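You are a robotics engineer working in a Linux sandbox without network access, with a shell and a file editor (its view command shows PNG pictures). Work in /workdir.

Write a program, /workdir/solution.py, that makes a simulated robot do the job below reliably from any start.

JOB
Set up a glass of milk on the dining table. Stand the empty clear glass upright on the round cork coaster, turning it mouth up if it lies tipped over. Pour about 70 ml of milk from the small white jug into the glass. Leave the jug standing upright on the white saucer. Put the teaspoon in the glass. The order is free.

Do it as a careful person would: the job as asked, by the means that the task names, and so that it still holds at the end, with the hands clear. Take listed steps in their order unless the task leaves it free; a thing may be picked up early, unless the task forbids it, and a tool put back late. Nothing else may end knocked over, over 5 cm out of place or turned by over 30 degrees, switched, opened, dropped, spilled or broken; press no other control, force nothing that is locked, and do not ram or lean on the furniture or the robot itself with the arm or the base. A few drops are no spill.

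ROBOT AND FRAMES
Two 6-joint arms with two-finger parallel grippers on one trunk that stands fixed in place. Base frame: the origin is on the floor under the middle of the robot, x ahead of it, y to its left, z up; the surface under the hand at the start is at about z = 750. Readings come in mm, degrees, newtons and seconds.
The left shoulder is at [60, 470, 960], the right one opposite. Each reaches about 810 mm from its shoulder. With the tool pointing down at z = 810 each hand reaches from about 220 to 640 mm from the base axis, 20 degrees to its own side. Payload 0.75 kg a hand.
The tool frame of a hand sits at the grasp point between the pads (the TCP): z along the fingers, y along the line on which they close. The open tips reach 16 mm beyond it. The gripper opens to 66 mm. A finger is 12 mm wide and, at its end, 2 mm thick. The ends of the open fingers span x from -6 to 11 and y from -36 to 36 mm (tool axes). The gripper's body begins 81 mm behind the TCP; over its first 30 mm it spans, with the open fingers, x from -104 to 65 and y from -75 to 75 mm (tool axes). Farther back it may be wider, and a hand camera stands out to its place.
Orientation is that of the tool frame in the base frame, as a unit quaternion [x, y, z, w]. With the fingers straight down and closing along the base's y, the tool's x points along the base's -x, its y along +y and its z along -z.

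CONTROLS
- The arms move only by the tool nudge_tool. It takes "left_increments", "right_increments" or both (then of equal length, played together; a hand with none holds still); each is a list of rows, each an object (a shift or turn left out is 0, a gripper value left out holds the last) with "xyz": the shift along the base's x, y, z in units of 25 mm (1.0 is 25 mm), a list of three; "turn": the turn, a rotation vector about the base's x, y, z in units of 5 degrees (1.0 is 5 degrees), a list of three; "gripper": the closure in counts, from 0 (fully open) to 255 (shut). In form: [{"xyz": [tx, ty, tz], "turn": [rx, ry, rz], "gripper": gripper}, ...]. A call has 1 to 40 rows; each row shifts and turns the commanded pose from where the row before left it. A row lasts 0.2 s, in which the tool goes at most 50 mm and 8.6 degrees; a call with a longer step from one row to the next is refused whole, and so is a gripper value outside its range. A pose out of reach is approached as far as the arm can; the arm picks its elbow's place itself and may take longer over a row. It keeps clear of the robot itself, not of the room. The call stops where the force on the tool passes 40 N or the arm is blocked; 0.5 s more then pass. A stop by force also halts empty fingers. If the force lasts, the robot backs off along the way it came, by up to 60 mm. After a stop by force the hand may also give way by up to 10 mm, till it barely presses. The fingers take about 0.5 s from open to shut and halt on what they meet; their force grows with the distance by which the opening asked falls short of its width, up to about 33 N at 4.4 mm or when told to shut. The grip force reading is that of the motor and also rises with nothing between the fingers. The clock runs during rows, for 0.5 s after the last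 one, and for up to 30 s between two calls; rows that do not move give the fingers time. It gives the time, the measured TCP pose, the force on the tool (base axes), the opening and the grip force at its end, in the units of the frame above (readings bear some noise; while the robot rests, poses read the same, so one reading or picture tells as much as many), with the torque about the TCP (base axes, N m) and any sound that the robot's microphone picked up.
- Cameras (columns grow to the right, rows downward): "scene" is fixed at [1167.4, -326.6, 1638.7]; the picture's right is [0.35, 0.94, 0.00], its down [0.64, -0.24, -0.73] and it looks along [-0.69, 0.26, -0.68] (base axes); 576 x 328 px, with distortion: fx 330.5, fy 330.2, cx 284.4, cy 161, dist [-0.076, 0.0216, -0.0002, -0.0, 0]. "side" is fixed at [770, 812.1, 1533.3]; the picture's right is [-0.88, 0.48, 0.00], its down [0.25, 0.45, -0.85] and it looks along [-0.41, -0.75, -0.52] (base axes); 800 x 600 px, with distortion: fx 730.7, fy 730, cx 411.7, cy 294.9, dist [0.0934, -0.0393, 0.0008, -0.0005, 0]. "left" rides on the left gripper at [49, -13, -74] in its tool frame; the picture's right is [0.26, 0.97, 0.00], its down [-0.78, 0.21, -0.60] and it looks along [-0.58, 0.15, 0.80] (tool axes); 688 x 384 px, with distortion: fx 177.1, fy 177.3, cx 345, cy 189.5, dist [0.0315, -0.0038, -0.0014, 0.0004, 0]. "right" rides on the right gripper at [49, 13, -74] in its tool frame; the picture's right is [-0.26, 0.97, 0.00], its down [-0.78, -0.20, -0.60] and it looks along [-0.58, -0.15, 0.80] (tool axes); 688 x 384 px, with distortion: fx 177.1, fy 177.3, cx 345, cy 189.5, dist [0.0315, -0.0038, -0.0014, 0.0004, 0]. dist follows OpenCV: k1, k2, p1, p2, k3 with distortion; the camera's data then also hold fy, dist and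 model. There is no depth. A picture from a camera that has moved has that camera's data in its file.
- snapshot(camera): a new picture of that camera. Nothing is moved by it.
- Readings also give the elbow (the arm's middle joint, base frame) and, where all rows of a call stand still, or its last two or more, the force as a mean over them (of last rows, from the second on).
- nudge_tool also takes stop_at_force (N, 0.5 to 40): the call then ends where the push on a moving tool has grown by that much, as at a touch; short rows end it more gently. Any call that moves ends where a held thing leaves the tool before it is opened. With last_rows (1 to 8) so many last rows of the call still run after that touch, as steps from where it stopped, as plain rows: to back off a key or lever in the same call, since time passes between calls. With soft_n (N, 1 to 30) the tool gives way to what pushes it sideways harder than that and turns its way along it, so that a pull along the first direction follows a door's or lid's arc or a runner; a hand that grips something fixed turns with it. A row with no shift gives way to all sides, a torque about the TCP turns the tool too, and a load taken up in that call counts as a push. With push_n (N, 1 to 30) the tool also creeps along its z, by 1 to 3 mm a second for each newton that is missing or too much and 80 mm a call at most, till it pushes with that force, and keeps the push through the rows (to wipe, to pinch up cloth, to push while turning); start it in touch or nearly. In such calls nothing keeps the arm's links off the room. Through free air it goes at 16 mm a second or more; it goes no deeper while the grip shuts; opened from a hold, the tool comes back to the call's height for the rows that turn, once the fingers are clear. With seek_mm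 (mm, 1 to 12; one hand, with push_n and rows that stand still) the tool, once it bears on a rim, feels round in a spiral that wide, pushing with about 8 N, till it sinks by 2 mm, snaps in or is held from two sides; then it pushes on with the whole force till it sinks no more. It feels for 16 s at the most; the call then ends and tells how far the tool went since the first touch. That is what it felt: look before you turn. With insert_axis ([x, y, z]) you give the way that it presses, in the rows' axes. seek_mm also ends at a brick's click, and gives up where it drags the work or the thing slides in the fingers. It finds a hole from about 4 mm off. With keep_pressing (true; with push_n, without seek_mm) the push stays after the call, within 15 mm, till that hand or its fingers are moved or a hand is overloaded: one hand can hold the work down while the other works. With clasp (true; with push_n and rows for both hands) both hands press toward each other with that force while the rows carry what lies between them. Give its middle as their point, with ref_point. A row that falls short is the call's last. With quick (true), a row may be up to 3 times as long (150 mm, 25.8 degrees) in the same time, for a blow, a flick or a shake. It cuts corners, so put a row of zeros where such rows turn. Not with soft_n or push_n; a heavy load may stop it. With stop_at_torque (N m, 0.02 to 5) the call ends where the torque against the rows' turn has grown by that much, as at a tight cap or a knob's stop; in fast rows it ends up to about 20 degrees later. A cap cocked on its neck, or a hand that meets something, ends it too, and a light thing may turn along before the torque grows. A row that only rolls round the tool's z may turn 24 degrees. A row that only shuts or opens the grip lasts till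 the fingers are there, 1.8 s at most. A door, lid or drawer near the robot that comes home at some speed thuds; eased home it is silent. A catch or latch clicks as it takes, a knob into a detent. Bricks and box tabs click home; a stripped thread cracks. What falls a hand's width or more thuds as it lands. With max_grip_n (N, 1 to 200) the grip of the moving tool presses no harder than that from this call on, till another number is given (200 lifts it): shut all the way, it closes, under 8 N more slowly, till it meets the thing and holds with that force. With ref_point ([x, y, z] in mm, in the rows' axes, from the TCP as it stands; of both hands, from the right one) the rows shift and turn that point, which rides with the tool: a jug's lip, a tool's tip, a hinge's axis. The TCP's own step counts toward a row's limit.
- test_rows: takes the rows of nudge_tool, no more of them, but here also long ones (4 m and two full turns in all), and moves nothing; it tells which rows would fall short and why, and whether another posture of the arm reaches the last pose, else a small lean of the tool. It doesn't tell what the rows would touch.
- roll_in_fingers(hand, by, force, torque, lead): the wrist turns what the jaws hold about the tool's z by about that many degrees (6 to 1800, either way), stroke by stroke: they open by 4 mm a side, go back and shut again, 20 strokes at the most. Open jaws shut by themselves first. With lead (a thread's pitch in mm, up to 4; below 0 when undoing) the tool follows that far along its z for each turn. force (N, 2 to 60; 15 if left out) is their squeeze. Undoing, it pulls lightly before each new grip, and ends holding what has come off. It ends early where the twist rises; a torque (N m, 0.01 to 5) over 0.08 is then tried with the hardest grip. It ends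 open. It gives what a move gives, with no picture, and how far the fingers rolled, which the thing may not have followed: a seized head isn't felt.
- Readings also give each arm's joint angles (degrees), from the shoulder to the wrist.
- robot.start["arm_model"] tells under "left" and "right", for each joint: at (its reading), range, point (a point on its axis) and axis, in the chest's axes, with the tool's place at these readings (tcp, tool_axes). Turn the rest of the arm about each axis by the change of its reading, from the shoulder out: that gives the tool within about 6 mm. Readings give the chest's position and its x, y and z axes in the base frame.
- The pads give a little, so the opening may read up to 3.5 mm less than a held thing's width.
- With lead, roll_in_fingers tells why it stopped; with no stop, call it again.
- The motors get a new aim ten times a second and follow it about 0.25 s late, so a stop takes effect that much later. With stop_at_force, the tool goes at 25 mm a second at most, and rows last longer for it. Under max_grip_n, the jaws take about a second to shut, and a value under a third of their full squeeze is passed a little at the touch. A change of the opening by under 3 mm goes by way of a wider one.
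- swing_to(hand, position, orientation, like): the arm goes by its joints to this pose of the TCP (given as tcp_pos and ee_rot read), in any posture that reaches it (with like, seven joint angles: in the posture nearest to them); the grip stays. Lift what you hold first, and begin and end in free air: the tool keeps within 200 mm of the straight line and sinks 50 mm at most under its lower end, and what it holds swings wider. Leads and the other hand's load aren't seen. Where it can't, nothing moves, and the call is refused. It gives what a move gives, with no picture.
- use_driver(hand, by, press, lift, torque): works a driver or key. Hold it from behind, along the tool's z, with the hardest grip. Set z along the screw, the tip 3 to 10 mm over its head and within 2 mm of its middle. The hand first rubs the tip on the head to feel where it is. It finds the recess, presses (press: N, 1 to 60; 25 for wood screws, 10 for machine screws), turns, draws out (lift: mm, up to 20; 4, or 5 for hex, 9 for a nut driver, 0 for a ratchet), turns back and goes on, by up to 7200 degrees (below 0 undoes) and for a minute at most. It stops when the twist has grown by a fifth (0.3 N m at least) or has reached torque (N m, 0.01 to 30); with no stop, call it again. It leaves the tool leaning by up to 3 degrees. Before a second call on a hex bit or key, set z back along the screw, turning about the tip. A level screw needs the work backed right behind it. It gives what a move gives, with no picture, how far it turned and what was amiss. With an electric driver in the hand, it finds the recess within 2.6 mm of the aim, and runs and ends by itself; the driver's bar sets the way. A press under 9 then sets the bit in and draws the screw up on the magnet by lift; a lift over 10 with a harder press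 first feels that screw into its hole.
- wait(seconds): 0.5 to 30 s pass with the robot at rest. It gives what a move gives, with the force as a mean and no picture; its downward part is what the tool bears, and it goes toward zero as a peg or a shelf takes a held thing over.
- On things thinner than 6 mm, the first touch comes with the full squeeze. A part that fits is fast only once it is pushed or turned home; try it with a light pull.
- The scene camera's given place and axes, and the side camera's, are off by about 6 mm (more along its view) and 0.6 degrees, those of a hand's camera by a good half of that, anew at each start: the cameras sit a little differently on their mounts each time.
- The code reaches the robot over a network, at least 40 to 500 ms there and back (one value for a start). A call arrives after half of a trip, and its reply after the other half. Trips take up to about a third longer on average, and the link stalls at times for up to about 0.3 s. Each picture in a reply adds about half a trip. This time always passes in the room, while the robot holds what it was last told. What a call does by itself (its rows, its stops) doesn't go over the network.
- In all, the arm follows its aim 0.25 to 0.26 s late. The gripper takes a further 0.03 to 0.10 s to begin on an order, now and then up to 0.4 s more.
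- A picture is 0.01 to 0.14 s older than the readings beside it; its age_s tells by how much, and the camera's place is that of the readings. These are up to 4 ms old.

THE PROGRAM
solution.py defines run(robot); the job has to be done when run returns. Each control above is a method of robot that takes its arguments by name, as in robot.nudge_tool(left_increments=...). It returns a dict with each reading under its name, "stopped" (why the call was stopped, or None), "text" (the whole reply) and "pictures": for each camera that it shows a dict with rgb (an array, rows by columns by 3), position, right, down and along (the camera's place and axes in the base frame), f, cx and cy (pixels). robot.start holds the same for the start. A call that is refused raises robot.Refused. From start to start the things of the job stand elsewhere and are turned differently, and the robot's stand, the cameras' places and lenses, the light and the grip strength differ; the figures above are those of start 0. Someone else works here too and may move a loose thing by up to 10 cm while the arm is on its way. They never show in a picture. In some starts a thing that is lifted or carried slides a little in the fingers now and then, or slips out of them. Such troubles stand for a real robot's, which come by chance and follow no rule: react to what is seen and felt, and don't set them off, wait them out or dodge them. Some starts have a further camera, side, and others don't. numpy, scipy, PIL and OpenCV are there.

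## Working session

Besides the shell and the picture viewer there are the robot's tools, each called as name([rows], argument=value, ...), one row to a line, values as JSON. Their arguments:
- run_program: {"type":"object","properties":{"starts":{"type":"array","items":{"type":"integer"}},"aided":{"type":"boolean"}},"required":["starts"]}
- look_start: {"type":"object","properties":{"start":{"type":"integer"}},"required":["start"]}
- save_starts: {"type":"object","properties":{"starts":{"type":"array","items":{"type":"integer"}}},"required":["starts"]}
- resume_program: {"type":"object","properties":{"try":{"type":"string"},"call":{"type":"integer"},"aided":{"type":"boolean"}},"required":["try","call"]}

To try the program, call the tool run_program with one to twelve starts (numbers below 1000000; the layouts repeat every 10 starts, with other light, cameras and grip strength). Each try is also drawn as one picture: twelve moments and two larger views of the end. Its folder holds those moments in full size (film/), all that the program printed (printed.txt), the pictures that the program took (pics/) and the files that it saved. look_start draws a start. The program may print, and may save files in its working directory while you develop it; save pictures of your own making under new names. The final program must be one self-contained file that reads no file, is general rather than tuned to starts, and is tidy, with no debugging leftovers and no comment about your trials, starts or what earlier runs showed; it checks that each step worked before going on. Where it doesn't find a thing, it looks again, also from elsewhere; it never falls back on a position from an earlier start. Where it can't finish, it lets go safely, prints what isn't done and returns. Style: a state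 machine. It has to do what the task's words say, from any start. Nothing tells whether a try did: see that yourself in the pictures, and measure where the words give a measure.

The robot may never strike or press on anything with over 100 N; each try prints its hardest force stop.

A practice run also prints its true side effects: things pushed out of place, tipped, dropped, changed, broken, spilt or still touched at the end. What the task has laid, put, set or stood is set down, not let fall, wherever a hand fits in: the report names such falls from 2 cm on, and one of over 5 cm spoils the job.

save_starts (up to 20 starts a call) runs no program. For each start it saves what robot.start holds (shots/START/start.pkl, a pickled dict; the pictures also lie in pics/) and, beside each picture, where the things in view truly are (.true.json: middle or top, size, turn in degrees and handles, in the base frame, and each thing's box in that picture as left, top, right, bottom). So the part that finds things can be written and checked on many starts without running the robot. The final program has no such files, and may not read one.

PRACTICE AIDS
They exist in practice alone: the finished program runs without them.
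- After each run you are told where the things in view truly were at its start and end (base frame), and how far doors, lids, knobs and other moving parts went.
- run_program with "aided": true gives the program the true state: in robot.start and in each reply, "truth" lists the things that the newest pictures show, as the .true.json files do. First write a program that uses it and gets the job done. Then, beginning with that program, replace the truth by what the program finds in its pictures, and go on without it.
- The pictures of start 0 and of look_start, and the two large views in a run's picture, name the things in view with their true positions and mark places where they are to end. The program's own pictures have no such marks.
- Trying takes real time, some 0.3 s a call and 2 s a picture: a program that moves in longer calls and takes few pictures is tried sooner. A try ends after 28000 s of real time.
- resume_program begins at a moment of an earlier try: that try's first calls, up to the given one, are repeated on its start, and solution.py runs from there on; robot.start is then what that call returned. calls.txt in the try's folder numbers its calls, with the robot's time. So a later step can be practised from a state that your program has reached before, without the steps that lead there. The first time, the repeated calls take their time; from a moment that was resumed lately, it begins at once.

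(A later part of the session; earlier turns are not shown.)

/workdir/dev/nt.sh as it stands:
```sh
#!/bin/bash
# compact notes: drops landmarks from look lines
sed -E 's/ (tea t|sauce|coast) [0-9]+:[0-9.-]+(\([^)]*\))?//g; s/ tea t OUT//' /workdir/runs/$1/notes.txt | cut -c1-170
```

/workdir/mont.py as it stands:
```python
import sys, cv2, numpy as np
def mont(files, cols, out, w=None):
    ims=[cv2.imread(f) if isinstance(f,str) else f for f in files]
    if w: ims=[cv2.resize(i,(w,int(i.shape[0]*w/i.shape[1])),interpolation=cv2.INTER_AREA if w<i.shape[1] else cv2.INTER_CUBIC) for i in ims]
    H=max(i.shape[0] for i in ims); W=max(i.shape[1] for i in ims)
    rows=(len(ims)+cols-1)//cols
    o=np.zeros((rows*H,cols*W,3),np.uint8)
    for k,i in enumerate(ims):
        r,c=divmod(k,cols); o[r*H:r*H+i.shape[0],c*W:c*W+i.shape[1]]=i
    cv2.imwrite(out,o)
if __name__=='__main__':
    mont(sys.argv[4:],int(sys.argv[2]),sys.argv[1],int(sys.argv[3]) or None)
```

```bash
cd /workdir && cat src/g_search.py src/h_scene.py src/i_plan.py
```

```text
# ---------------------------------------------------------------- searching the table

CELL = 3.0
GRID = np.stack(np.meshgrid(*map(np.arange, TABLE_LOW, TABLE_HIGH, (CELL, CELL)), [TABLE], indexing='ij'), -1)[:, :, 0]


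def evidence(views, tone, depth, level):
    """For each cell at this height, how surely nearly all views show something unlike wood there."""
    layers = []
    for view in views:
        local = view.pose.inverse()(GRID + level * UP)
        pixels = view.pixels(local)
        seen = (view.sample('free', pixels) > 0.9) & (local[..., 2] > 15)
        value = np.log(view.sample(tone, pixels) + 8)
        if seen.any():
            layers.append(np.where(seen, np.clip((value - np.percentile(value[seen], 35)) / depth, 0, 1), 2.0))
    layers = np.sort(layers + [np.full(GRID.shape[:2], 2.0)], axis=0)
    rank = (layers < 2).sum(axis=0) // 4
    return np.take_along_axis(layers, rank[None], axis=0)[0].astype(np.float32)


def template(parts, rest, level):
    """A shape's section at this height and a band around it, as masks on the grid."""
    mask = np.zeros((71, 71), np.uint8)
    for part in map(rest, parts):
        if part[:, 2].min() - 7 < TABLE + level < part[:, 2].max() + 7:
            outline = cv2.convexHull((16 * (part[:, 1::-1] / CELL + 35)).astype(np.int32))
            cv2.fillConvexPoly(mask, outline, 1, shift=4)
    away = cv2.distanceTransform(1 - mask, cv2.DIST_L2, 3)
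    return mask.astype(np.float32), ((away > 1) & (away < 6)).astype(np.float32)


def candidates(views, thing, count):
    """The poses at which the thing would best explain what stands out from the wood."""
    maps, found = lru_cache(None)(partial(evidence, views)), []
    for rest in thing.rests():
        score = 0.0
        for tone, depth, level, parts in thing.cues(rest):
            seen, (inside, band) = maps(tone, depth, level), template(parts, rest, level)
            score += cv2.filter2D(np.where(seen > 1, 0.2, seen).astype(np.float32), -1,
                                  inside / inside.sum() - band / band.sum(), borderType=cv2.BORDER_REPLICATE)
        peaks = np.argwhere(score == ndimage.maximum_filter(score, 15))
        for cell in sorted(map(tuple, peaks), key=score.__getitem__)[-3:]:
            found.append((score[cell], rest.shifted(GRID[cell] - TABLE * UP)))
    chosen = []
    for _, pose in sorted(found, key=lambda entry: -entry[0]):
        alike = [apart(pose(thing.middle), other(thing.middle)) < 25 and pose.gap(other)[1] < 40 for other in chosen]
        if not any(alike) and sum(abs(pose.tilt - other.tilt) < 45 for other in chosen) < count:
            chosen.append(pose)
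    return chosen


def examine(views, thing, pose, known):
    """Refines a guess of a resting thing's pose in the nearest views; returns the support for it and the pose."""
    near = [view for view in views if view.shows(view.pose.inverse()([pose(thing.middle)]))[0]]
    near.sort(key=lambda view: np.linalg.norm(view.pose.p - pose.p))
    support = 0.0
    for length, angle in ((5, 8), (3, 4)):
        prior = np.diag(np.r_[np.zeros(6), thing.freedom(pose, length, angle)] ** 2)
        fits = [Sighting(view, {thing: pose}, prior, known) for view in near[:6]]
        weights = np.array([fit.shown[thing] ** 2 for fit in fits])
        if weights.sum() < 0.2:
            return 0.0, pose
        supports = np.array([max(fit.support[thing], 0.01) for fit in fits])
        support = weights @ supports / (weights.sum() + 0.1)
        pose = pose.nudged(np.average([fit.twists[6:] for fit in fits], 0, weights * supports ** 3))
    return support, pose


def seated(thing, pose, known):
    """A vessel's pose at the height of what it stands on."""
    if pose.tilt > 20 or not isinstance(thing, (Glass, Jug)):
        return pose
    tops = [base.top for base in known if isinstance(base, (Coaster, Saucer)) and apart(base.pose.p, pose.p) < 45]
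    return Pose([*pose.p[:2], TABLE + max(tops, default=0.0)], pose.R)


def search(views, thing, known):
    """The pose of a thing that rests on the table, or None if no place convinces."""
    for view in views:
        view.mask(known)
    guesses = [seated(thing, pose, known) for pose in candidates(views, thing, 6)]
    support, pose = max((examine(views, thing, pose, known) for pose in guesses), key=lambda entry: entry[0])
    return pose if support > thing.convincing else None


# ---------------------------------------------------------------- the scene as it is known

def inner_radius(level):
    return GLASS_FOOT - GLASS_WALL + (GLASS_RIM - GLASS_FOOT) * level / GLASS_HEIGHT


def far_edges(glass, eye, levels):
    """For each level, points on the far side of a liquid's surface in the glass."""
    away = heading(glass.pose.inverse()(eye)) + 180
    arc = np.array([towards(away + angle) for angle in range(-48, 49, 4)])
    return glass.pose([inner_radius(level) * arc + level * UP for level in levels])


def milk_in(glass, view):
    """Millilitres in the glass, from the far edge of the milk's white surface."""
    levels = np.arange(0.0, 70.0, 0.25)
    pixels = view.project(far_edges(glass, view.pose.p, levels))
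    white, plain = (np.median(view.sample(channel, pixels), axis=1) for channel in ('white', 'plain'))
    fall = -ndimage.gaussian_filter1d(white, 4, order=1) * (levels > GLASS_FLOOR) * (levels < 64)
    edge = np.argmax(fall * (np.minimum.accumulate(plain) > 55)[np.maximum(np.arange(len(levels)) - 16, 0)])
    inside, outside = white[:max(edge - 12, 1)].mean(), white[edge + 16]
    if edge == 0 or inside < 1.4 * outside or inside < 70:
        return 0.0
    return np.pi * inner_radius((levels[edge] + GLASS_FLOOR) / 2) ** 2 * (levels[edge] - GLASS_FLOOR) / 1000


class Scene:
    """The hands and the things, kept up to date by looking."""

    def __init__(self, robot):
        self.hands = [Hand(robot, 'right'), Hand(robot, 'left')]
        self.things = [Saucer(), Coaster(), Jug(), Tin(), Spoon(), Glass()]
        self.saucer, self.coaster, self.jug, self.tin, self.spoon, self.glass = self.things
        self.belief = Belief(self.hands + self.things)
        self.milk, self.poured = 0.0, False
        for hand in self.hands:
            self.belief.restart(hand, hand.SPREAD)

    def other(self, hand):
        return self.hands[hand is self.hands[0]]

    def known(self):
        return [thing for thing in self.things if not thing.lost]

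    def missing(self):
        return [thing for thing in self.things if thing.lost and thing is not self.tin]

    def stands_on(self, thing, base, within):
        if thing.lost or base.lost or thing.holder:
            return False
        return thing.pose.tilt < 20 and apart(thing.pose.p, base.pose.p) < within

    def glass_is_placed(self):
        return self.stands_on(self.glass, self.coaster, 12)

    def jug_is_placed(self):
        return self.stands_on(self.jug, self.saucer, 12)

    def lay(self, thing, pose, length=4.0, angle=5.0):
        """Enters a thing as resting at this pose."""
        if thing.holder:
            thing.holder.load = thing.holder = None
        thing.place, thing.base, thing.lost, thing.misses = pose, None, False, 0
        self.belief.restart(thing, thing.freedom(pose, length, angle))
        for vessel in (self.glass, self.jug):
            if not (vessel.lost or vessel.holder):
                vessel.place = seated(vessel, vessel.place, self.known())

    def attach(self, thing, hand):
        """Enters a thing as held where it is."""
        thing.place, thing.holder, hand.load = hand.pose.inverse() @ thing.pose, hand, thing
        self.belief.restart(thing, thing.freedom(thing.pose, 3, 7))

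    def lose(self, thing):
        if thing.holder:
            self.lay(thing, thing.pose)
        thing.lost = True

    def look(self, hand):
        """Corrects the estimate by a new picture. Returns the view and the things that it shows in their places."""
        view = hand.photograph(self.belief)
        if not hand.aligned and not self.align(view):
            return view, []
        things, screens = self.known(), self.known() + [self.other(hand)]
        things = [thing for thing in things if thing.base is not self.glass]
        for thing in things:
            if thing.holder:
                self.belief.loosen(thing, thing.freedom(thing.pose, 0.8, 1.5))
        sighting = self.belief.fit(view, things, screens)
        if self.weak(sighting):
            sighting = self.refit(sighting)
        self.belief.accept(sighting)
        seen = [t for t in sighting.things if sighting.count[t] >= 20 and sighting.support[t] > 0.6 * t.convincing]
        for thing in seen:
            thing.misses = 0
        return view, seen

    @staticmethod
    def weak(sighting):
        return [t for t in sighting.things if sighting.count[t] >= 20 and sighting.support[t] < t.convincing]

    def refit(self, sighting):
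        """Tries whether the hand is off or things have shifted a little, and leaves out those that are gone."""
        view, screens, things = sighting.view, sighting.screens, list(sighting.things)
        retry = self.belief.fit(view, things, screens, loose={view.hand: 3 * Hand.PASSING})
        if len(self.weak(retry)) + 1 < len(self.weak(sighting)):
            self.belief.loosen(view.hand, np.r_[np.zeros(12), 3 * Hand.PASSING])
            sighting = retry
        sound = [thing for thing in things if thing not in self.weak(sighting)]
        for thing in self.weak(sighting):
            spread = thing.freedom(thing.pose, 9, 12)
            retry = self.belief.fit(view, sound + [thing], screens, loose={thing: spread})
            if retry.count[thing] >= 30 and retry.support[thing] > max(thing.convincing, sighting.support[thing]) + 0.2:
                self.belief.loosen(thing, spread)
            elif sighting.support[thing] < thing.convincing / 2:
                things.remove(thing)
                thing.misses += sighting.shown[thing] > 0.4
        return self.belief.fit(view, things, screens)

    def align(self, view):
        """Ties a hand's readings to the table by the things that one picture is enough to find."""
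        hints = {thing: search([view], thing, []) for thing in (self.saucer, self.coaster, self.jug)}
        hints = {thing: pose for thing, pose in hints.items()
                 if pose and (thing.lost or apart(pose.p, thing.pose.p) < 90)}
        fresh = [thing for thing in hints if thing.lost]
        if len(fresh) < len(hints) or (hints and not self.other(view.hand).aligned):
            for thing in fresh:
                self.lay(thing, hints[thing], 40, 10)
            self.belief.accept(self.belief.fit(view, list(hints), [], hints))
            view.hand.aligned = True
        return view.hand.aligned

    def find(self, views):
        for thing in self.things:
            pose = search(views, thing, self.known()) if thing.lost and views else None
            if pose:
                self.lay(thing, pose, 6, 6)


# ---------------------------------------------------------------- planning

PLATFORM_FRONT, PLATFORM_TOP, POST_FRONT = 195.0, 805.0, 40.0
CARRY_HEIGHT, HOVER_HEIGHT = 28.0, 135.0
POUR_TILTS = (0, 20, 30, 42, 55, 68, 80)

RESERVE = 4.0       # the ease that a step planned ahead needs beyond that of a step taken at once

Pick = namedtuple('Pick', 'ease hand thing grasp')


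class Goal:
    """Where to take a held thing: its poses from the arrival to the end, relative to a base or to the room.

    The kind is 'rest', 'pour' or 'dip'; leads_on tells whether the job can go on from there."""

    def __init__(self, kind, steps, base, yaw, leads_on=lambda: True):
        self.kind, self.steps, self.base, self.yaw, self.leads_on = kind, steps, base, yaw, leads_on

    def placed(self, pose):
        return pose.shifted(self.base.pose.p) if self.base else pose

    @property
    def poses(self):
        return [self.placed(step) for step in self.steps]


def pouring(yaw, tilt):
    """The jug's pose from the foot of the glass; its lip comes over the glass as it tilts."""
    back, above = np.interp(tilt, (0, 20, 30), (80, 58, 12)), np.interp(tilt, (0, 20, 30, 55), (38, 44, 48, 25))
    R = rot_z(yaw) @ rot_y(-tilt)
    return Pose(back * towards(yaw) + (GLASS_HEIGHT + above) * UP - R @ JUG_LIP, R)


def dipping(yaw, pitch, height):
    """The spoon's pose from the foot of the glass, with the tip of its bowl at this height."""
    R = rot_z(yaw) @ rot_y(pitch)
    return Pose(18 * towards(yaw) + height * UP - R @ SPOON_TIP, R)


@contextlib.contextmanager
def supposing(item, **values):
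    """Gives an object other attributes for the time of a what-if."""
    before = {name: getattr(item, name) for name in values}
    vars(item).update(values)
    try:
        yield
    finally:
        vars(item).update(before)


def joint_line(hand, start, end):
    count = 1
    while True:
        path = np.linspace(start, end, count + 1)
        poses = [hand.forward(q) for q in path]
        longest = max(max(np.divide(a.gap(b), (28, 6))) for a, b in zip(poses, poses[1:]))
        if longest < 1:
            return list(path[1:])
        count = max(count + 1, int(count * longest))


def joint_path(hand, poses, least=-8.0):
    """The joint readings along tool poses, or None where the arm cannot follow them."""
    path = [hand.wanted]
    for pose in poses:
        path.append(hand.solve(pose))
        if hand.slack(path[-1]) < min(least, hand.slack(path[0]) - 1) or np.abs(path[-1] - path[-2]).max() > 30:
            return None
    return path[1:]


class Planner:
    """Chooses grasps, goals and ways that the arms can follow without touching anything."""

    def __init__(self, scene):
        self.scene = scene

    def room(self, hand, q, opening, load=None, held=None, spare=(), alone=False):
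        """The least distance from an arm and its load to anything else.

        Spare names things that may be touched; the fingers and the load may then touch the table as well."""
        centres, radii = hand.balls(q, opening)
        body = slice(2 * len(FINGER_BALLS), len(radii))
        if load:
            centres = np.vstack([centres, (hand.true_pose(q) @ held)(load.skin)])
            radii = np.r_[radii, np.zeros(len(load.skin))]
        gaps = [(centres[:, 2] - TABLE - radii)[body if spare else slice(None)],
                np.maximum(centres[:, 0] - PLATFORM_FRONT, centres[:, 2] - PLATFORM_TOP) - radii,
                np.maximum(centres[:, 0] - POST_FRONT, np.abs(centres[:, 1]) - 60) - radii]
        for thing in self.scene.things:
            if thing.place and thing is not load and thing not in spare and thing.holder is not hand:
                near = np.linalg.norm(centres - thing.centre, axis=1) < 180
                gaps.append(thing.distance(centres[near]) - radii[near])
        if not alone:
            other = self.scene.other(hand)
            others, sizes = other.balls(other.q, other.width)
            gaps.append((np.linalg.norm(centres[:, None] - others, axis=2) - sizes).min(axis=1) - radii - 15)
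        return np.concatenate(gaps).min()

    def is_clear(self, hand, path, margin):
        def room(q):
            return self.room(hand, q, hand.width, hand.load, hand.load and hand.load.place)
        least = min(margin, room(hand.wanted) - 2, room(path[-1]) - 2)
        return all(room(q) > least for q in path)

    def swing(self, hand, pose):
        """A way for an empty hand by its joints, with the arm raised as far as need be."""
        start, end = hand.wanted, hand.solve(pose)
        for first, last in sorted(itertools.product((0, 12, 25, 40), repeat=2), key=sum):
            corners = [start, start - [0, first, 0, 0, 0, 0], end - [0, last, 0, 0, 0, 0], end]
            path = [q for a, b in zip(corners, corners[1:]) if (a != b).any() for q in joint_line(hand, a, b)] or [end]
            lows = [(c[:, 2] - r).min() for c, r in (hand.balls(q, hand.width) for q in [start] + path)]
            if min(lows) > min(lows[0], lows[-1], TABLE + HOVER_HEIGHT) - 8 and self.is_clear(hand, path, 30):
                return path
        raise Setback(f'there is no free way for the {hand.side} hand')

    def carry(self, hand, pose):
        """A way that takes the hand's load to this pose, as low and as short as can be."""
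        load = hand.load
        middle = Pose(load.middle)
        grip = (load.place @ middle).inverse()
        start, end = hand.target @ load.place @ middle, pose @ middle
        twist = start.twist_to(end)
        across = unit(np.cross(UP, twist[:3]))
        ways = itertools.product((0, 20, 50, 100), (0, 50, -50, 100, -100, 160, -160, 230, -230), (0, 180))
        for rise, aside, spin in sorted(ways, key=lambda way: 4 * way[0] + abs(way[1]) + way[2]):
            via = start.nudged(twist / 2).turned(spin * UP).shifted(aside * across)
            corners = [start] + [corner.shifted(rise * UP) for corner in (start, via, end)] + [end]
            poses = [p @ grip for a, b in zip(corners, corners[1:]) if sum(a.gap(b)) > 0.1 for p in a.line_to(b, 12, 4)]
            path = joint_path(hand, poses or [end @ grip], -4.0)
            if path and self.is_clear(hand, path, 16):
                return path
        raise Setback(f'there is no free way for the {load.name}')

    @staticmethod
    def approach(hand, thing, grasp):
        """The tool's poses for a grasp: high above it, just before it and at it."""
        at = thing.pose @ grasp.tool
        before = at.shifted(-(grasp.depth + 20) * at.R[:, 2])
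        rise = max(TABLE + HOVER_HEIGHT - min(before(FINGER_TIP)[2], before(HAND_BALLS[:, :3])[:, 2].min() - 17), 10)
        return [before.shifted(rise * (UP + 0.2 * towards(heading(hand.shoulder - at.p)))), before, at]

    def picks(self, thing):
        """The grasps that a hand can reach, the easiest first."""
        found = []
        for grasp, hand in itertools.product(thing.grasps(), self.scene.hands):
            if hand.slack(hand.solve(thing.pose @ grasp.tool)) < 0:
                continue
            path = np.array([hand.solve(pose) for pose in self.approach(hand, thing, grasp)])
            slack = min(map(hand.slack, path))
            if slack > 0 and np.abs(np.diff(path, axis=0)).max() < 60:
                room = min(self.room(hand, q, thing.opening, spare=[thing], alone=True)
                           for q in (*path, path[:2].mean(axis=0)))
                if room > 3:
                    found.append(Pick(min(slack, 1.5 * (room - 3), 25), hand, thing, grasp))
        return sorted(found, key=lambda pick: pick.grasp.cost - pick.ease)

    def best_goal(self, hand, thing, held, goals, least, start):
        """The easiest of the goals for a thing held like this, with its ease, or None if none is easy enough."""
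        grip, rated = held.inverse(), []
        for goal in self.suited(held, goals):
            if hand.slack(hand.solve(goal.placed(goal.steps[-1]) @ grip)) < least:
                continue
            path = np.array([hand.solve(pose @ grip) for pose in goal.poses])
            slack = min(*map(hand.slack, path), 25)
            if slack >= least and np.abs(np.diff(path, axis=0)).max() < 50:
                rated.append((np.abs(path[0] - start).sum() / 30 - slack, slack, goal, path))
        for _, slack, goal, path in sorted(rated, key=lambda entry: entry[0]):
            spare = [thing, goal.base, self.scene.coaster if goal.base is self.scene.glass else None]
            rooms = [self.room(hand, q, 20, thing, held, spare, True) for q in path]
            rooms.append(self.room(hand, path[-1], 20, spare=[thing], alone=True) + 8)
            if min(rooms) > 12 + least / 2 and goal.leads_on():
                return slack, goal
        return None

    def best_pick(self, thing, goals, least, least_of_pick):
        """The pick that serves one of the goals best, or None."""
        rated = []
        for pick in [pick for pick in self.picks(thing) if pick.ease >= least_of_pick][:16] if goals else ():
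            if rated and max(rated)[0] >= pick.ease - pick.grasp.cost:
                break
            start = pick.hand.solve(thing.pose @ pick.grasp.tool)
            served = self.best_goal(pick.hand, thing, pick.grasp.held, goals, least, start)
            if served:
                rated.append((min(served[0], pick.ease) - pick.grasp.cost, len(rated), pick))
        return max(rated)[2] if rated else None

    @staticmethod
    def suited(held, goals):
        """Milk is poured with the fingers by the jug's handle, and a spoon dipped with them near its end."""
        tip = held.inverse()(FINGER_TIP)
        fit = {'rest': True, 'pour': abs(heading(tip)) < 60, 'dip': tip[0] < -28}
        return [goal for goal in goals if fit[goal.kind]]

    def lookouts(self, hand, point, path, marks):
        """Poses from which a hand sees a point and marks(eye) while the other follows a path, the best first."""
        worker, found = self.scene.other(hand), []
        screens = [thing for thing in self.scene.known() if thing not in (self.scene.glass, self.scene.coaster)]
        for yaw, lean, distance in itertools.product(range(0, 360, 12), (42, 52), (165, 230, 320)):
            R = pointing(yaw, lean)
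            pose = Pose(point - R @ [22, 0, distance], R)
            q, eye = hand.solve(pose), (pose @ hand.mount).p
            if hand.slack(q) < 2:
                continue
            rooms, views = [], []
            for q_worker in path:
                with supposing(worker, q=q_worker):
                    rooms.append(self.room(hand, q, FULL_OPENING))
                    views.append(before_wood(eye, marks(eye), [worker] + screens).mean())
            if min(rooms) > 15:
                merit = min(hand.slack(q), 15) + min(*rooms, 45) / 2 + 60 * min(views) + lean / 4 - distance / 4
                found.append((merit, pose))
        return [pose for _, pose in sorted(found, key=lambda entry: -entry[0])]
```

```bash
cd /workdir && cat src/j_errands.py src/k_moves.py src/l_job.py
```

```text
# ---------------------------------------------------------------- what to move next, and where

SPOTS = [np.array([x, y, TABLE]) for x in range(290, 500, 50) for y in range(-450, 310, 50)]


class Errands:
    """The goals for each thing from which the job can be finished with a given ease."""

    def __init__(self, planner, least):
        self.planner, self.scene, self.least = planner, planner.scene, least

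    def due(self):
        """The things that may bring the job forward now."""
        scene = self.scene
        if scene.glass.pose.tilt > 45:
            return [scene.glass, scene.jug, scene.spoon]
        if not scene.poured:
            return [scene.glass, scene.jug] if not scene.glass_is_placed() else [scene.jug, scene.glass]
        left = [(scene.jug, scene.jug_is_placed()), (scene.glass, scene.glass_is_placed()),
                (scene.spoon, scene.spoon.base)]
        return [thing for thing, done in left if not done][:1]

    def choices(self, thing):
        """The direct goals for a thing, and those on the bare table that serve as a stop on the way."""
        scene, can = self.scene, self.can
        if thing is scene.glass:
            direct = self.onto(scene.coaster, thing, self.can_pour) if not scene.glass_is_placed() else []
            return direct, self.aside(thing, lambda: can(thing, self.onto(scene.coaster, thing)) and self.can_pour())
        if scene.glass.pose.tilt > 45:
            return [], self.aside(thing, self.frees_glass) if not self.frees_glass() else []
        if thing is scene.spoon:
            direct = self.dips()
        else:
            direct = self.onto(scene.saucer, thing) if scene.poured else self.pours()
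        return direct, self.aside(thing, lambda: can(thing, direct))

    def next_pick(self, least):
        choices = {thing: self.choices(thing) for thing in self.due()}
        for rank, thing in itertools.product((0, 1), choices):
            pick = self.planner.best_pick(thing, choices[thing][rank], self.least, least)
            if pick:
                return pick
        return None

    def can(self, thing, goals):
        return self.planner.best_pick(thing, goals, self.least + RESERVE, self.least + RESERVE) is not None

    def can_pour(self):
        return self.scene.poured or self.can(self.scene.jug, self.pours())

    def frees_glass(self):
        return any(pick.ease >= self.least + RESERVE for pick in self.planner.picks(self.scene.glass))

    def pours(self):
        return [Goal('pour', [pouring(yaw, tilt) for tilt in POUR_TILTS], self.scene.glass, yaw)
                for yaw in range(0, 360, 15)]

    def dips(self):
        return [Goal('dip', [dipping(yaw, pitch, z) for z in (GLASS_HEIGHT + 22, GLASS_FLOOR)], self.scene.glass, yaw)
                for yaw in range(0, 360, 15) for pitch in (65, 72)]

    def onto(self, base, thing, test=None):
        return self.rests(thing, base.top * UP, base, range(0, 360, 15), test)

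    def aside(self, thing, test=None):
        others = [other for other in self.scene.things if other.place and other is not thing and not other.base]
        free = [spot for spot in SPOTS if all(other.distance(spot + 10 * UP) > 65 for other in others)]
        return [goal for spot in free for goal in self.rests(thing, spot, None, range(0, 360, 30), test)]

    def rests(self, thing, point, base, yaws, test):
        """Goals that set a thing down at a point, provided that the test then holds."""
        @lru_cache(None)
        def holds(yaw):
            with supposing(thing, place=Pose(point + (base.pose.p if base else 0), rot_z(yaw)), holder=None):
                return not test or test()

        return [Goal('rest', [Pose(point + z * UP, rot_z(yaw)) for z in (CARRY_HEIGHT, 0)], base, yaw,
                     partial(holds, 0 if thing is self.scene.glass else yaw)) for yaw in yaws]


# ---------------------------------------------------------------- moves

PARKING = (300, 430, 1060, 30, 0)


def post(hand, x, y, z, yaw, lean):
    """A pose given for the right hand, with y outward and the yaw towards the middle; mirrored for the left."""
    return Pose([x, -y * hand.sign, z], pointing(yaw * hand.sign, lean))


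class Moves:
    """The moves and checks that the states are made of. Each raises a Setback where it fails."""

    def __init__(self, robot):
        self.robot, self.scene = robot, Scene(robot)
        self.planner = Planner(self.scene)

    def swing(self, hand, pose):
        hand.run(self.planner.swing(hand, pose))

    @staticmethod
    def glide(hand, pose, step=8.0, within=None):
        """Takes the tool straight to a pose."""
        path = joint_path(hand, hand.target.line_to(pose, step, step / 3), -14.0)
        if not path:
            raise Setback(f'a pose is out of reach of the {hand.side} arm')
        hand.run(path)
        if within:
            hand.settle(within)

    def bring(self, hand, pose, step=5.0, within=1.5):
        """Takes the hand's load straight to a pose."""
        self.glide(hand, pose @ hand.load.place.inverse(), step, within)
        self.check_grip(hand)

    def carry(self, hand, pose):
        """Takes the hand's load to a pose by a free way, looking now and then."""
        path = self.planner.carry(hand, pose)
        for stretch in np.array_split(path, 1 + len(path) // 14):
            hand.run(stretch)
            self.check_grip(hand)
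            self.watch(hand)

    def withdraw(self, hand):
        while hand.way_out:
            self.glide(hand, hand.way_out[-1])
            hand.way_out.pop()

    def park(self, hand):
        pose = post(hand, *PARKING)
        if not hand.load and hand.pose.gap(pose)[0] > 40:
            self.swing(hand, pose)

    @staticmethod
    def press_down(hand, height, give):
        """Lowers the tool in small steps until it trails by give; height() is the gap that is thought to be left."""
        pose, bias = hand.target, hand.bias.copy()
        for _ in range(14):
            pose = pose.shifted(-3 * UP)
            hand.run([hand.solve(pose)])
            hand.bias = bias.copy()
            if hand.pose.p[2] - pose.p[2] > give:
                if height() > 9:
                    break
                return
        raise Setback(f'the {hand.side} hand did not come down where it should')

    def watch(self, hand, *needed):
        """Looks, and stops the work if a thing has gone from its place or the needed things are not seen."""
        for _ in range(2):
            view, seen = self.scene.look(hand)
            unseen = [thing for thing in needed if thing not in seen]
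            if not unseen:
                break
        for thing in self.scene.known():
            if not thing.holder and (thing in unseen or thing.misses >= 3):
                self.scene.lose(thing)
                raise Setback(f'the {thing.name} is not seen where it was')
        return view

    @staticmethod
    def is_gripping(hand):
        return hand.width > hand.load.thinnest

    def check_grip(self, hand):
        if not self.is_gripping(hand):
            raise Setback(f'the {hand.load.name} is not between the fingers')

    def let_go(self, hand):
        """Opens the fingers and draws them back the way they point."""
        hand.grip(hand.load.opening)
        back = hand.pose.shifted(-(hand.load.reach() + 20) * hand.pose.R[:, 2])
        hand.way_out = [back.shifted(35 * UP), back]

    def look_on(self, hand, point, path, marks):
        """Posts a hand where it sees the glass while the other works there."""
        for pose in self.planner.lookouts(hand, point, path, marks)[:6]:
            with contextlib.suppress(Setback):
                way = self.planner.swing(hand, pose)
                break
        else:
            raise Setback(f'the {hand.side} hand finds no place to watch the glass from')
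        hand.grip(FULL_OPENING)
        hand.run(way)
        return self.watch(hand, self.scene.glass)


# ---------------------------------------------------------------- the job

MILK_WANTED, MILK_MARGIN, MILK_PER_DEGREE, STEEPEST = 70.0, 3.0, 5.4, 88.0
SURVEY = ((380, 220, 1080, 30, 0), (300, 120, 1020, 30, 0), (460, 220, 1000, -30, 0), (480, 300, 1000, 60, 15),
          (300, 340, 1000, 60, 0))
SURVEY_SHIFTS = ((0, 0, 0, 0, 0), (40, -70, -20, -25, 12), (10, 120, -20, -50, 8))
EASES = ((14, 14), (14, 7), (7, 7), (14, 1), (7, 1), (1, 1))     # asked of a goal and of the pick for it
MOST_SETBACKS, MOST_PICKS = 16, 18


class Job(Moves):
    """The state machine. Each state is a method that returns the next state, or None at the end."""

    def __init__(self, robot):
        super().__init__(robot)
        self.setbacks, self.picks = 0, 0
        self.pick, self.least, self.goal = None, 0, None

    def run(self):
        state = self.calibrate
        while state:
            try:
                state = state()
            except Setback as setback:
                print(f'Setback: {setback}.')
                self.setbacks += 1
                state = self.recover if self.setbacks < MOST_SETBACKS else self.give_up

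    @property
    def worker(self):
        return self.pick.hand

    def calibrate(self):
        """Finds each camera's place on its hand from the fingers, seen against the bright room."""
        for hand in self.scene.hands:
            for lean in (50, 65, 35):
                if hand.mount is hand.given_mount:
                    self.swing(hand, post(hand, 450, 470, 1170, 0, lean))
                    views = [hand.photograph(self.scene.belief)]
                    hand.grip(24)
                    views.append(hand.photograph(self.scene.belief))
                    hand.grip(FULL_OPENING)
                    mount, share = fit_mount(hand.mount, views)
                    hand.mount = mount if share > 0.65 else hand.mount
        return self.survey

    def survey(self):
        """Looks over the table from several places, and from others while something is missing."""
        scene = self.scene
        for shift in SURVEY_SHIFTS:
            views = []
            for hand in scene.hands:
                if not hand.load:
                    self.park(scene.other(hand))
                    hand.grip(FULL_OPENING)
                for place in SURVEY if not hand.load else SURVEY[:1]:
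                    with contextlib.suppress(Setback):
                        if not hand.load:
                            self.swing(hand, post(hand, *np.add(place, shift)))
                        views += [scene.look(hand)[0]] * hand.aligned
            for thing in scene.known():
                if thing.misses >= 2 and not thing.holder:
                    scene.lose(thing)
            scene.find(views)
            if not scene.missing():
                return self.decide
        print('Not found: ' + ', '.join(thing.name for thing in scene.missing()) + '.')
        return self.give_up

    def decide(self):
        scene = self.scene
        if scene.missing():
            return self.survey
        if any(hand.load for hand in scene.hands):
            return self.deliver
        if not Errands(self.planner, 0).due():
            return self.inspect
        for self.least, least_of_pick in EASES if self.picks < MOST_PICKS else ():
            self.pick = Errands(self.planner, self.least).next_pick(least_of_pick)
            if self.pick:
                return self.take
        print('No way to go on was found.')
        return self.give_up

    def take(self):
        _, hand, thing, grasp = self.pick
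        scene, stations = self.scene, partial(self.planner.approach, hand, thing, grasp)
        self.picks += 1
        self.park(scene.other(hand))
        self.swing(hand, stations()[0])
        self.watch(hand)
        hand.grip(thing.opening)
        self.glide(hand, stations()[0], 12.0, 3.0)
        self.watch(hand, thing)
        hand.way_out = stations()[:1]
        self.glide(hand, stations()[1], 10.0, 1.5)
        self.watch(hand, thing)
        self.glide(hand, stations()[1], 5.0, 1.2)
        hand.way_out = stations()[:2]
        self.reach_in(hand, thing, grasp)
        hand.grip(0)
        scene.attach(thing, hand)
        self.check_grip(hand)
        hand.way_out = []
        self.watch(hand)
        self.glide(hand, hand.target.shifted(CARRY_HEIGHT * UP), 5.0, 2.0)
        self.check_grip(hand)
        scene.belief.loosen(thing, thing.freedom(thing.pose, 2, 7))
        self.watch(hand)
        return self.deliver

    def reach_in(self, hand, thing, grasp):
        """Goes the last way to a grasp: round a vessel's wall, or down to the table on both sides of the spoon."""
        at = thing.pose @ grasp.tool
        self.glide(hand, at.shifted(-(grasp.depth + 4) * at.R[:, 2]), 5.0, 1.0)
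        self.watch(hand, thing)
        at = thing.pose @ grasp.tool
        if thing is self.scene.spoon:
            self.glide(hand, at.shifted(6 * UP), 3.0, 1.0)
            self.press_down(hand, lambda: hand.pose.p[2] - at.p[2], 4.0)
            return
        self.glide(hand, at, 4.0)
        if hand.pose.gap(at)[0] > 11:
            raise Setback(f'the fingers met the {thing.name} too early')
        hand.settle(1.0, 3)

    def deliver(self):
        """Chooses a goal for the thing as it lies in the fingers, and carries it there."""
        hand = self.worker
        self.goal = goal = self.choose_goal(hand, hand.load)
        if goal.kind != 'rest':
            glass = self.scene.glass
            path = [hand.solve(pose @ hand.load.place.inverse()) for pose in goal.poses]
            self.look_on(self.scene.other(hand), glass.centre, path,
                         lambda eye: far_edges(glass, eye, (GLASS_FLOOR + 6, GLASS_FLOOR + 20)).reshape(-1, 3))
        else:
            self.park(self.scene.other(hand))
        self.carry(hand, goal.poses[0])
        return {'rest': self.set_down, 'pour': self.pour, 'dip': self.dip}[goal.kind]

    def choose_goal(self, hand, thing):
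        for least in (self.least - 4, -3):
            errands = Errands(self.planner, least)
            for goals in errands.choices(thing) + ((errands.aside(thing),) if least < 0 else ()):
                served = self.planner.best_goal(hand, thing, thing.place, goals, least, hand.q)
                if served:
                    return served[1]
        raise Setback(f'there is no place for the {thing.name}')

    def set_down(self):
        hand, goal = self.worker, self.goal
        thing = hand.load
        self.bring(hand, goal.poses[0], 6.0, 2.0)
        self.watch(hand, *[goal.base] * bool(goal.base))
        hand.way_out = [hand.target]
        self.bring(hand, goal.poses[1].shifted(12 * UP))
        self.watch(hand)
        self.bring(hand, goal.poses[1].shifted(9 * UP), 3.0, 1.0)
        self.press_down(hand, lambda: thing.pose(thing.corners)[:, 2].min() - goal.poses[1].p[2], thing.give)
        self.let_go(hand)
        pose = thing.pose
        self.scene.lay(thing, Pose([*pose.p[:2], TABLE], rot_z(pose.yaw)))
        self.watch(hand)
        self.withdraw(hand)
        self.watch(hand, thing)
        return self.decide

    def pour(self):
        """Tilts the jug step by step, while the other hand reads the level in the glass."""
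        scene, hand, goal = self.scene, self.worker, self.goal
        observer = scene.other(hand)
        for tilt in POUR_TILTS[:3]:
            self.bring(hand, goal.placed(pouring(goal.yaw, tilt)), 6.0, 2.0)
            hand.way_out.append(hand.target)
            self.watch(observer, scene.glass)
            self.watch(hand)
        while scene.milk < MILK_WANTED - MILK_MARGIN and tilt < STEEPEST:
            tilt += np.clip(0.55 * (MILK_WANTED - scene.milk) / MILK_PER_DEGREE, 0.7, 3.0)
            self.bring(hand, goal.placed(pouring(goal.yaw, tilt)), 3.0, 2.5)
            self.watch(hand)
            self.read_level(observer)
        scene.poured = True
        self.withdraw(hand)
        self.read_level(observer)
        self.watch(hand)
        return self.deliver

    def read_level(self, observer):
        """Reads the milk in the glass until it has stopped rising."""
        scene = self.scene
        for _ in range(6):
            before = scene.milk
            self.robot.wait(seconds=2.0)
            scene.milk = milk_in(scene.glass, self.watch(observer, scene.glass))
            scene.glass.filled |= scene.milk > 0
            if scene.milk < before + 1.5 or scene.milk > MILK_WANTED:
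                return

    def dip(self):
        """Lowers the spoon until its bowl stands on the bottom of the glass, and lets it lean on the rim."""
        scene, hand, goal = self.scene, self.worker, self.goal
        spoon, observer = scene.spoon, scene.other(hand)
        self.bring(hand, goal.poses[0], 6.0, 2.0)
        self.watch(observer, scene.glass)
        self.watch(hand)
        self.bring(hand, goal.poses[0])
        hand.way_out = [hand.target]
        self.bring(hand, goal.poses[1].shifted(45 * UP))
        self.watch(observer, scene.glass)
        self.bring(hand, goal.poses[1].shifted(8 * UP))
        self.press_down(hand, lambda: spoon.pose(SPOON_TIP)[2] - goal.poses[1](SPOON_TIP)[2], spoon.give)
        self.let_go(hand)
        scene.lay(spoon, spoon.pose)
        spoon.place, spoon.base = scene.glass.pose.inverse() @ spoon.pose, scene.glass
        self.withdraw(hand)
        self.watch(observer, scene.glass)
        self.watch(hand)
        return self.decide

    def inspect(self):
        """Looks the finished work over once more."""
        for hand in self.scene.hands:
            self.park(self.scene.other(hand))
        return self.report

    def recover(self):
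        """Gives up a thing that has left the fingers, and backs out of where the hands are."""
        for hand in self.scene.hands:
            if hand.load and not self.is_gripping(hand):
                thing = hand.load
                hand.grip(thing.opening)
                hand.way_out = hand.way_out or [hand.pose.shifted(70 * UP)]
                self.scene.lose(thing)
            self.withdraw(hand)
        return self.decide

    def give_up(self):
        """Sets down what is held, and draws the hands back."""
        for hand in self.scene.hands:
            with contextlib.suppress(Setback):
                self.withdraw(hand)
            with contextlib.suppress(Setback):
                if hand.load:
                    goals = Errands(self.planner, -6).aside(hand.load)
                    served = self.planner.best_goal(hand, hand.load, hand.load.place, goals, -6, hand.q)
                    if served:
                        self.goal = served[1]
                        self.carry(hand, self.goal.poses[0])
                        self.set_down()
            with contextlib.suppress(Setback):
                self.withdraw(hand)
                self.park(hand)
        return self.report

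    def report(self):
        scene = self.scene
        steps = {'the glass on the coaster': scene.glass_is_placed(),
                 f'about {MILK_WANTED:.0f} ml of milk in the glass': abs(scene.milk - MILK_WANTED) < 12,
                 'the jug on the saucer': scene.jug_is_placed(), 'the teaspoon in the glass': scene.spoon.base}
        left = [step for step, done in steps.items() if not done]
        print('Not done: ' + '; '.join(left) + '.' if left else 'Done.', f'The glass holds {scene.milk:.0f} ml.')


def run(robot):
    Job(robot).run()
```

```bash
cd /workdir && cat /tmp/d.py; cat dev/off.py; ls runs; ls runs/012_start9 | head -20; dev/nt.sh 012_start9 | grep -v look | head -80
```

```text
exec(open('/workdir/dev/rl.py').read())
g=Glass(); ims=[]
for run in ('012_start9','012_start1'):
    V=load(run); W=[v for v in V if v.state=='pour' and v.side=='left']
    print([ {k:t[k] for k in t if k!='box'} for t in V[-1].truth+V[-2].truth if t['name']=='teaspoon'][:1])
    ml=[]
    for v in W: g.place=v.poses['glass']; ml.append(milk_in(g,v))
    print(np.array(ml)); k=next(i for i,m in enumerate(ml) if m>0)
    for v in [W[k-1],W[k],W[k+2],W[-2],W[-1]]:
        g.place=P=v.poses['glass']; m=milk_in(g,v); ims.append(crop(v,P(g.corners),400,.8,marks=[(P(ring(32.9,12,24)),(0,0,255)),(P(ring(33.9,12+m/3.46,24)),(0,255,0)),(P(g.rim[::2]),(255,0,0))]))
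    for v in V[-6:]:
        if v.n!=V[-3].n: ims.append(crop(v,v.poses['glass'](np.vstack([g.corners,[[0,0,125]]])),400,.7))
sheet(ims,5)
import sys; sys.path[:0]=['/workdir/dev','/workdir']
import glob,pickle,time
for f in sorted(glob.glob('/workdir/src/[a-y]_*.py')): exec(compile(open(f).read(),f,'exec'))
from vis0 import up,dots,pics
from mont import mont
np.set_printoptions(suppress=True,linewidth=220,precision=2)
class Fake:
    Refused=RuntimeError
    def __init__(s,start): s.start=start
    def snapshot(s,camera): return {'pictures':{camera:s.next}}
def lying(c,hd):
    R=rot_z(hd)@rot_y(90-np.degrees(np.arctan((GLASS_RIM-GLASS_FOOT)/92))); p=np.array([c[0],c[1],0.])-46*R[:,2]; p[2]=750+GLASS_FOOT*abs(R[2,0]); return Pose(p,R)
def true_poses(T):
    T={t['name']:t for t in T[::-1]}; o={}
    if 'milk jug' in T: j=T['milk jug']; o['jug']=Pose(np.r_[j['centre'][:2],j['centre'][2]-50]-18.1*towards(j['yaw']),rot_z(j['yaw']))
    for n in('saucer','coaster'):
        if n in T: o[n]=Pose(np.r_[T[n]['top'][:2],750])
    if 'teaspoon' in T: t=T['teaspoon']; o['teaspoon']=Pose(np.r_[t['centre'][:2],750],rot_z(t['yaw']))
    if 'lid' in T: o['tea tin']=Pose(np.r_[T['lid']['centre'][:2],750],rot_z(T['lid']['yaw']))
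    if 'tumbler' in T: g=T['tumbler']; o['glass']=lying(g['centre'],180) if g['tilt']>45 else Pose(np.r_[g['centre'][:2],g['centre'][2]-46])
    return o
def make_things(): return [Saucer(),Coaster(),Jug(),Tin(),Spoon(),Glass()]
def overlay(view,things,k=2,gamma=.7):
    im=up(view.rgb,k,gamma)
    for t in things:
        if t.place is None: continue
        rel=view.pose.inverse()@t.pose
        for X,N,line,_ in t.marks(view,rel):
            if len(X): c=rel(X); dots(im,view.pixels(c[view.shows(c)]),k,(0,0,255) if line=='rough' else (0,255,0),.7)
    return im
002_start1
003_start1
004_start1
005_start1
005_start24
005_start36
006_start6
007_start6
008_start6
009_start16
009_start6
010_start40
010_start41
010_start42
010_start43
010_start44
010_start45
010_start46
010_start47
010_start48
010_start49
011_start1
011_start9
012_start1
012_start9
calls.txt
film
film.png
log.pkl
notes.txt
o018.jpg
o020.jpg
o022.jpg
o024.jpg
o026.jpg
o030.jpg
o032.jpg
o034.jpg
o036.jpg
o038.jpg
o041.jpg
o044.jpg
o047.jpg
o055.jpg
o059.jpg
[0 0s] == calibrate
[6 9s] shut 0.1 23.9
[7 11s] mount [ 3.  -1.  -0.6 -0.8  0.4 -0.1] 0.84
[13 20s] shut 0.1 25.4
[14 22s] mount [0.5 1.1 1.1 0.3 0.4 0.5] 0.86
[14 22s] == survey
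[38 65s] found saucer [ 488. -463.  767.] y0 t0; coaster [361. -19. 753.] y0 t0; jug [ 302. -267.  800.] y-13 t0; tea tin [590. -93. 808.] y85 t0; teaspoon [565. 186. 757
[38 65s] == take right glass ease 25 cost 0 tip [-36.6   0.   62. ] [ 64.8  45.4  95.  -99.2  58.5  51.3]
[43 80s]      settle left 2.7
[62 102s] == deliver
[62 102s]    goal rest coaster 90 q [55.3 37.2 77.8 -4.6 58.9 54.2] reach 30
[68 112s] == set_down
[84 130s]    pressed: height 8.2 -> -0.2 in 6
[89 136s] == take right jug ease 25 cost 1 tip [ 21.6 -19.4  72.1] [ 34.5   7.  127.8   3.9  44.2  -3.8]
[111 162s] == deliver
[111 162s]    goal pour glass 330 q [ 74.6  53.3  61.5 -79.   98.4  75.1] reach 19
[117 177s]    force right 29 [43.1, 47.9, 0.0, 51.3, -5.9, 80.8, 30.1]
[118 177s] == pour
[119 178s]    force right 32 [43.2, 49.0, 0.0, 47.7, -5.5, 83.1, 30.3]
[122 183s]    force right 33 [52.4, 44.0, 0.0, 54.8, -25.1, 79.6, 42.7]
[123 184s]    force right 32 [52.2, 42.1, 0.0, 57.5, -25.3, 78.1, 43.1]
[133 195s]    tilt 33.6 milk 0.0
[138 201s]    tilt 36.3 milk 0.0
[142 207s]    tilt 38.3 milk 0.0
[146 212s]    tilt 42.0 milk 0.0
[150 218s]    tilt 44.8 milk 0.0
[155 225s]    tilt 48.1 milk 0.0
[159 231s]    tilt 50.7 milk 0.0
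[163 236s]    tilt 53.5 milk 0.0
[167 242s]    tilt 57.2 milk 0.8
[173 251s]    tilt 60.2 milk 11.1
[183 267s]    tilt 63.2 milk 29.2
[189 277s]    tilt 65.7 milk 37.1
[196 287s]    tilt 69.5 milk 53.9
[203 297s]    tilt 70.7 milk 60.1
[209 306s]    tilt 71.7 milk 70.9
[212 316s]    force right 29 [42.9, 49.0, 0.0, 48.1, -5.7, 82.6, 29.4]
[214 319s]    tilt 0.5 milk 64.6
[215 319s] == deliver
[215 319s]    goal rest saucer 285 q [-0.2 24.  99.2 -6.6 56.3 32.4] reach 18
[222 335s] == set_down
[240 354s]    pressed: height 8.9 -> -1.0 in 6
[245 360s] == take left teaspoon ease 25 cost 0 tip [-48.   0.   0.] [ -25.6   53.2   62.    -0.5   63.7 -131.2]
[274 398s]    pressed: height 5.6 -> 4.4 in 2
[275 400s] PRINT Setback: the teaspoon is not between the fingers.
[275 400s] == recover
[278 408s] == survey
[302 452s] found saucer [ 493. -466.  767.] y0 t0; coaster [365. -18. 753.] y0 t0; jug [ 499. -482.  806.] y-75 t0; tea tin [599. -98. 808.] y90 t0; teaspoon [558. 183. 7
[302 452s] == take left teaspoon ease 25 cost 0 tip [-48.   0.   0.] [ -26.2   52.4   63.3   -0.6   63.4 -130.6]
[334 493s]    pressed: height 5.3 -> -2.2 in 5
[338 498s] == deliver
[338 498s]    goal dip glass 180 q [ -71.9   47.3   71.6   70.6   63.8 -111.2] reach 9
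[347 516s] == dip
[366 538s]    pressed: height 7.5 -> -11.9 in 8
[371 543s] == inspect
[373 556s] == report
[373 556s] PRINT Done. The glass holds 65 ml.
```

```bash
cd /workdir && sed -i "s/v.side=='left'/v.hand.side=='left'/" /tmp/d.py && python /tmp/d.py
```

```text
[{'name': 'teaspoon', 'centre': [382.0, -20.0, 823.0], 'size': [140.0, 29.0, 14.0], 'yaw': -180.0, 'tilt': 54, 'foot_top_z': [762.0, 884.0], 'handles': [[394.0, -20.0, 838.0]]}]
[ 0.    0.    0.    0.    0.    0.    0.    0.    0.    0.    0.    0.85 12.81 11.1  25.77 30.12 31.86 29.25 43.27 37.11 59.23 53.89 66.4  60.13 69.99 70.89 64.6 ]
[{'name': 'teaspoon', 'centre': [331.0, 64.0, 823.0], 'size': [140.0, 29.0, 14.0], 'yaw': 48.0, 'tilt': 54, 'foot_top_z': [762.0, 884.0], 'handles': [[324.0, 55.0, 839.0]]}]
[ 0.    0.    0.    0.    0.    0.    0.    0.    0.    0.    0.    0.    0.85 30.99 33.61 32.74 49.45 52.11 53.89 47.68 61.02 55.67 66.4  61.02 69.99 71.79 66.4 ]
```

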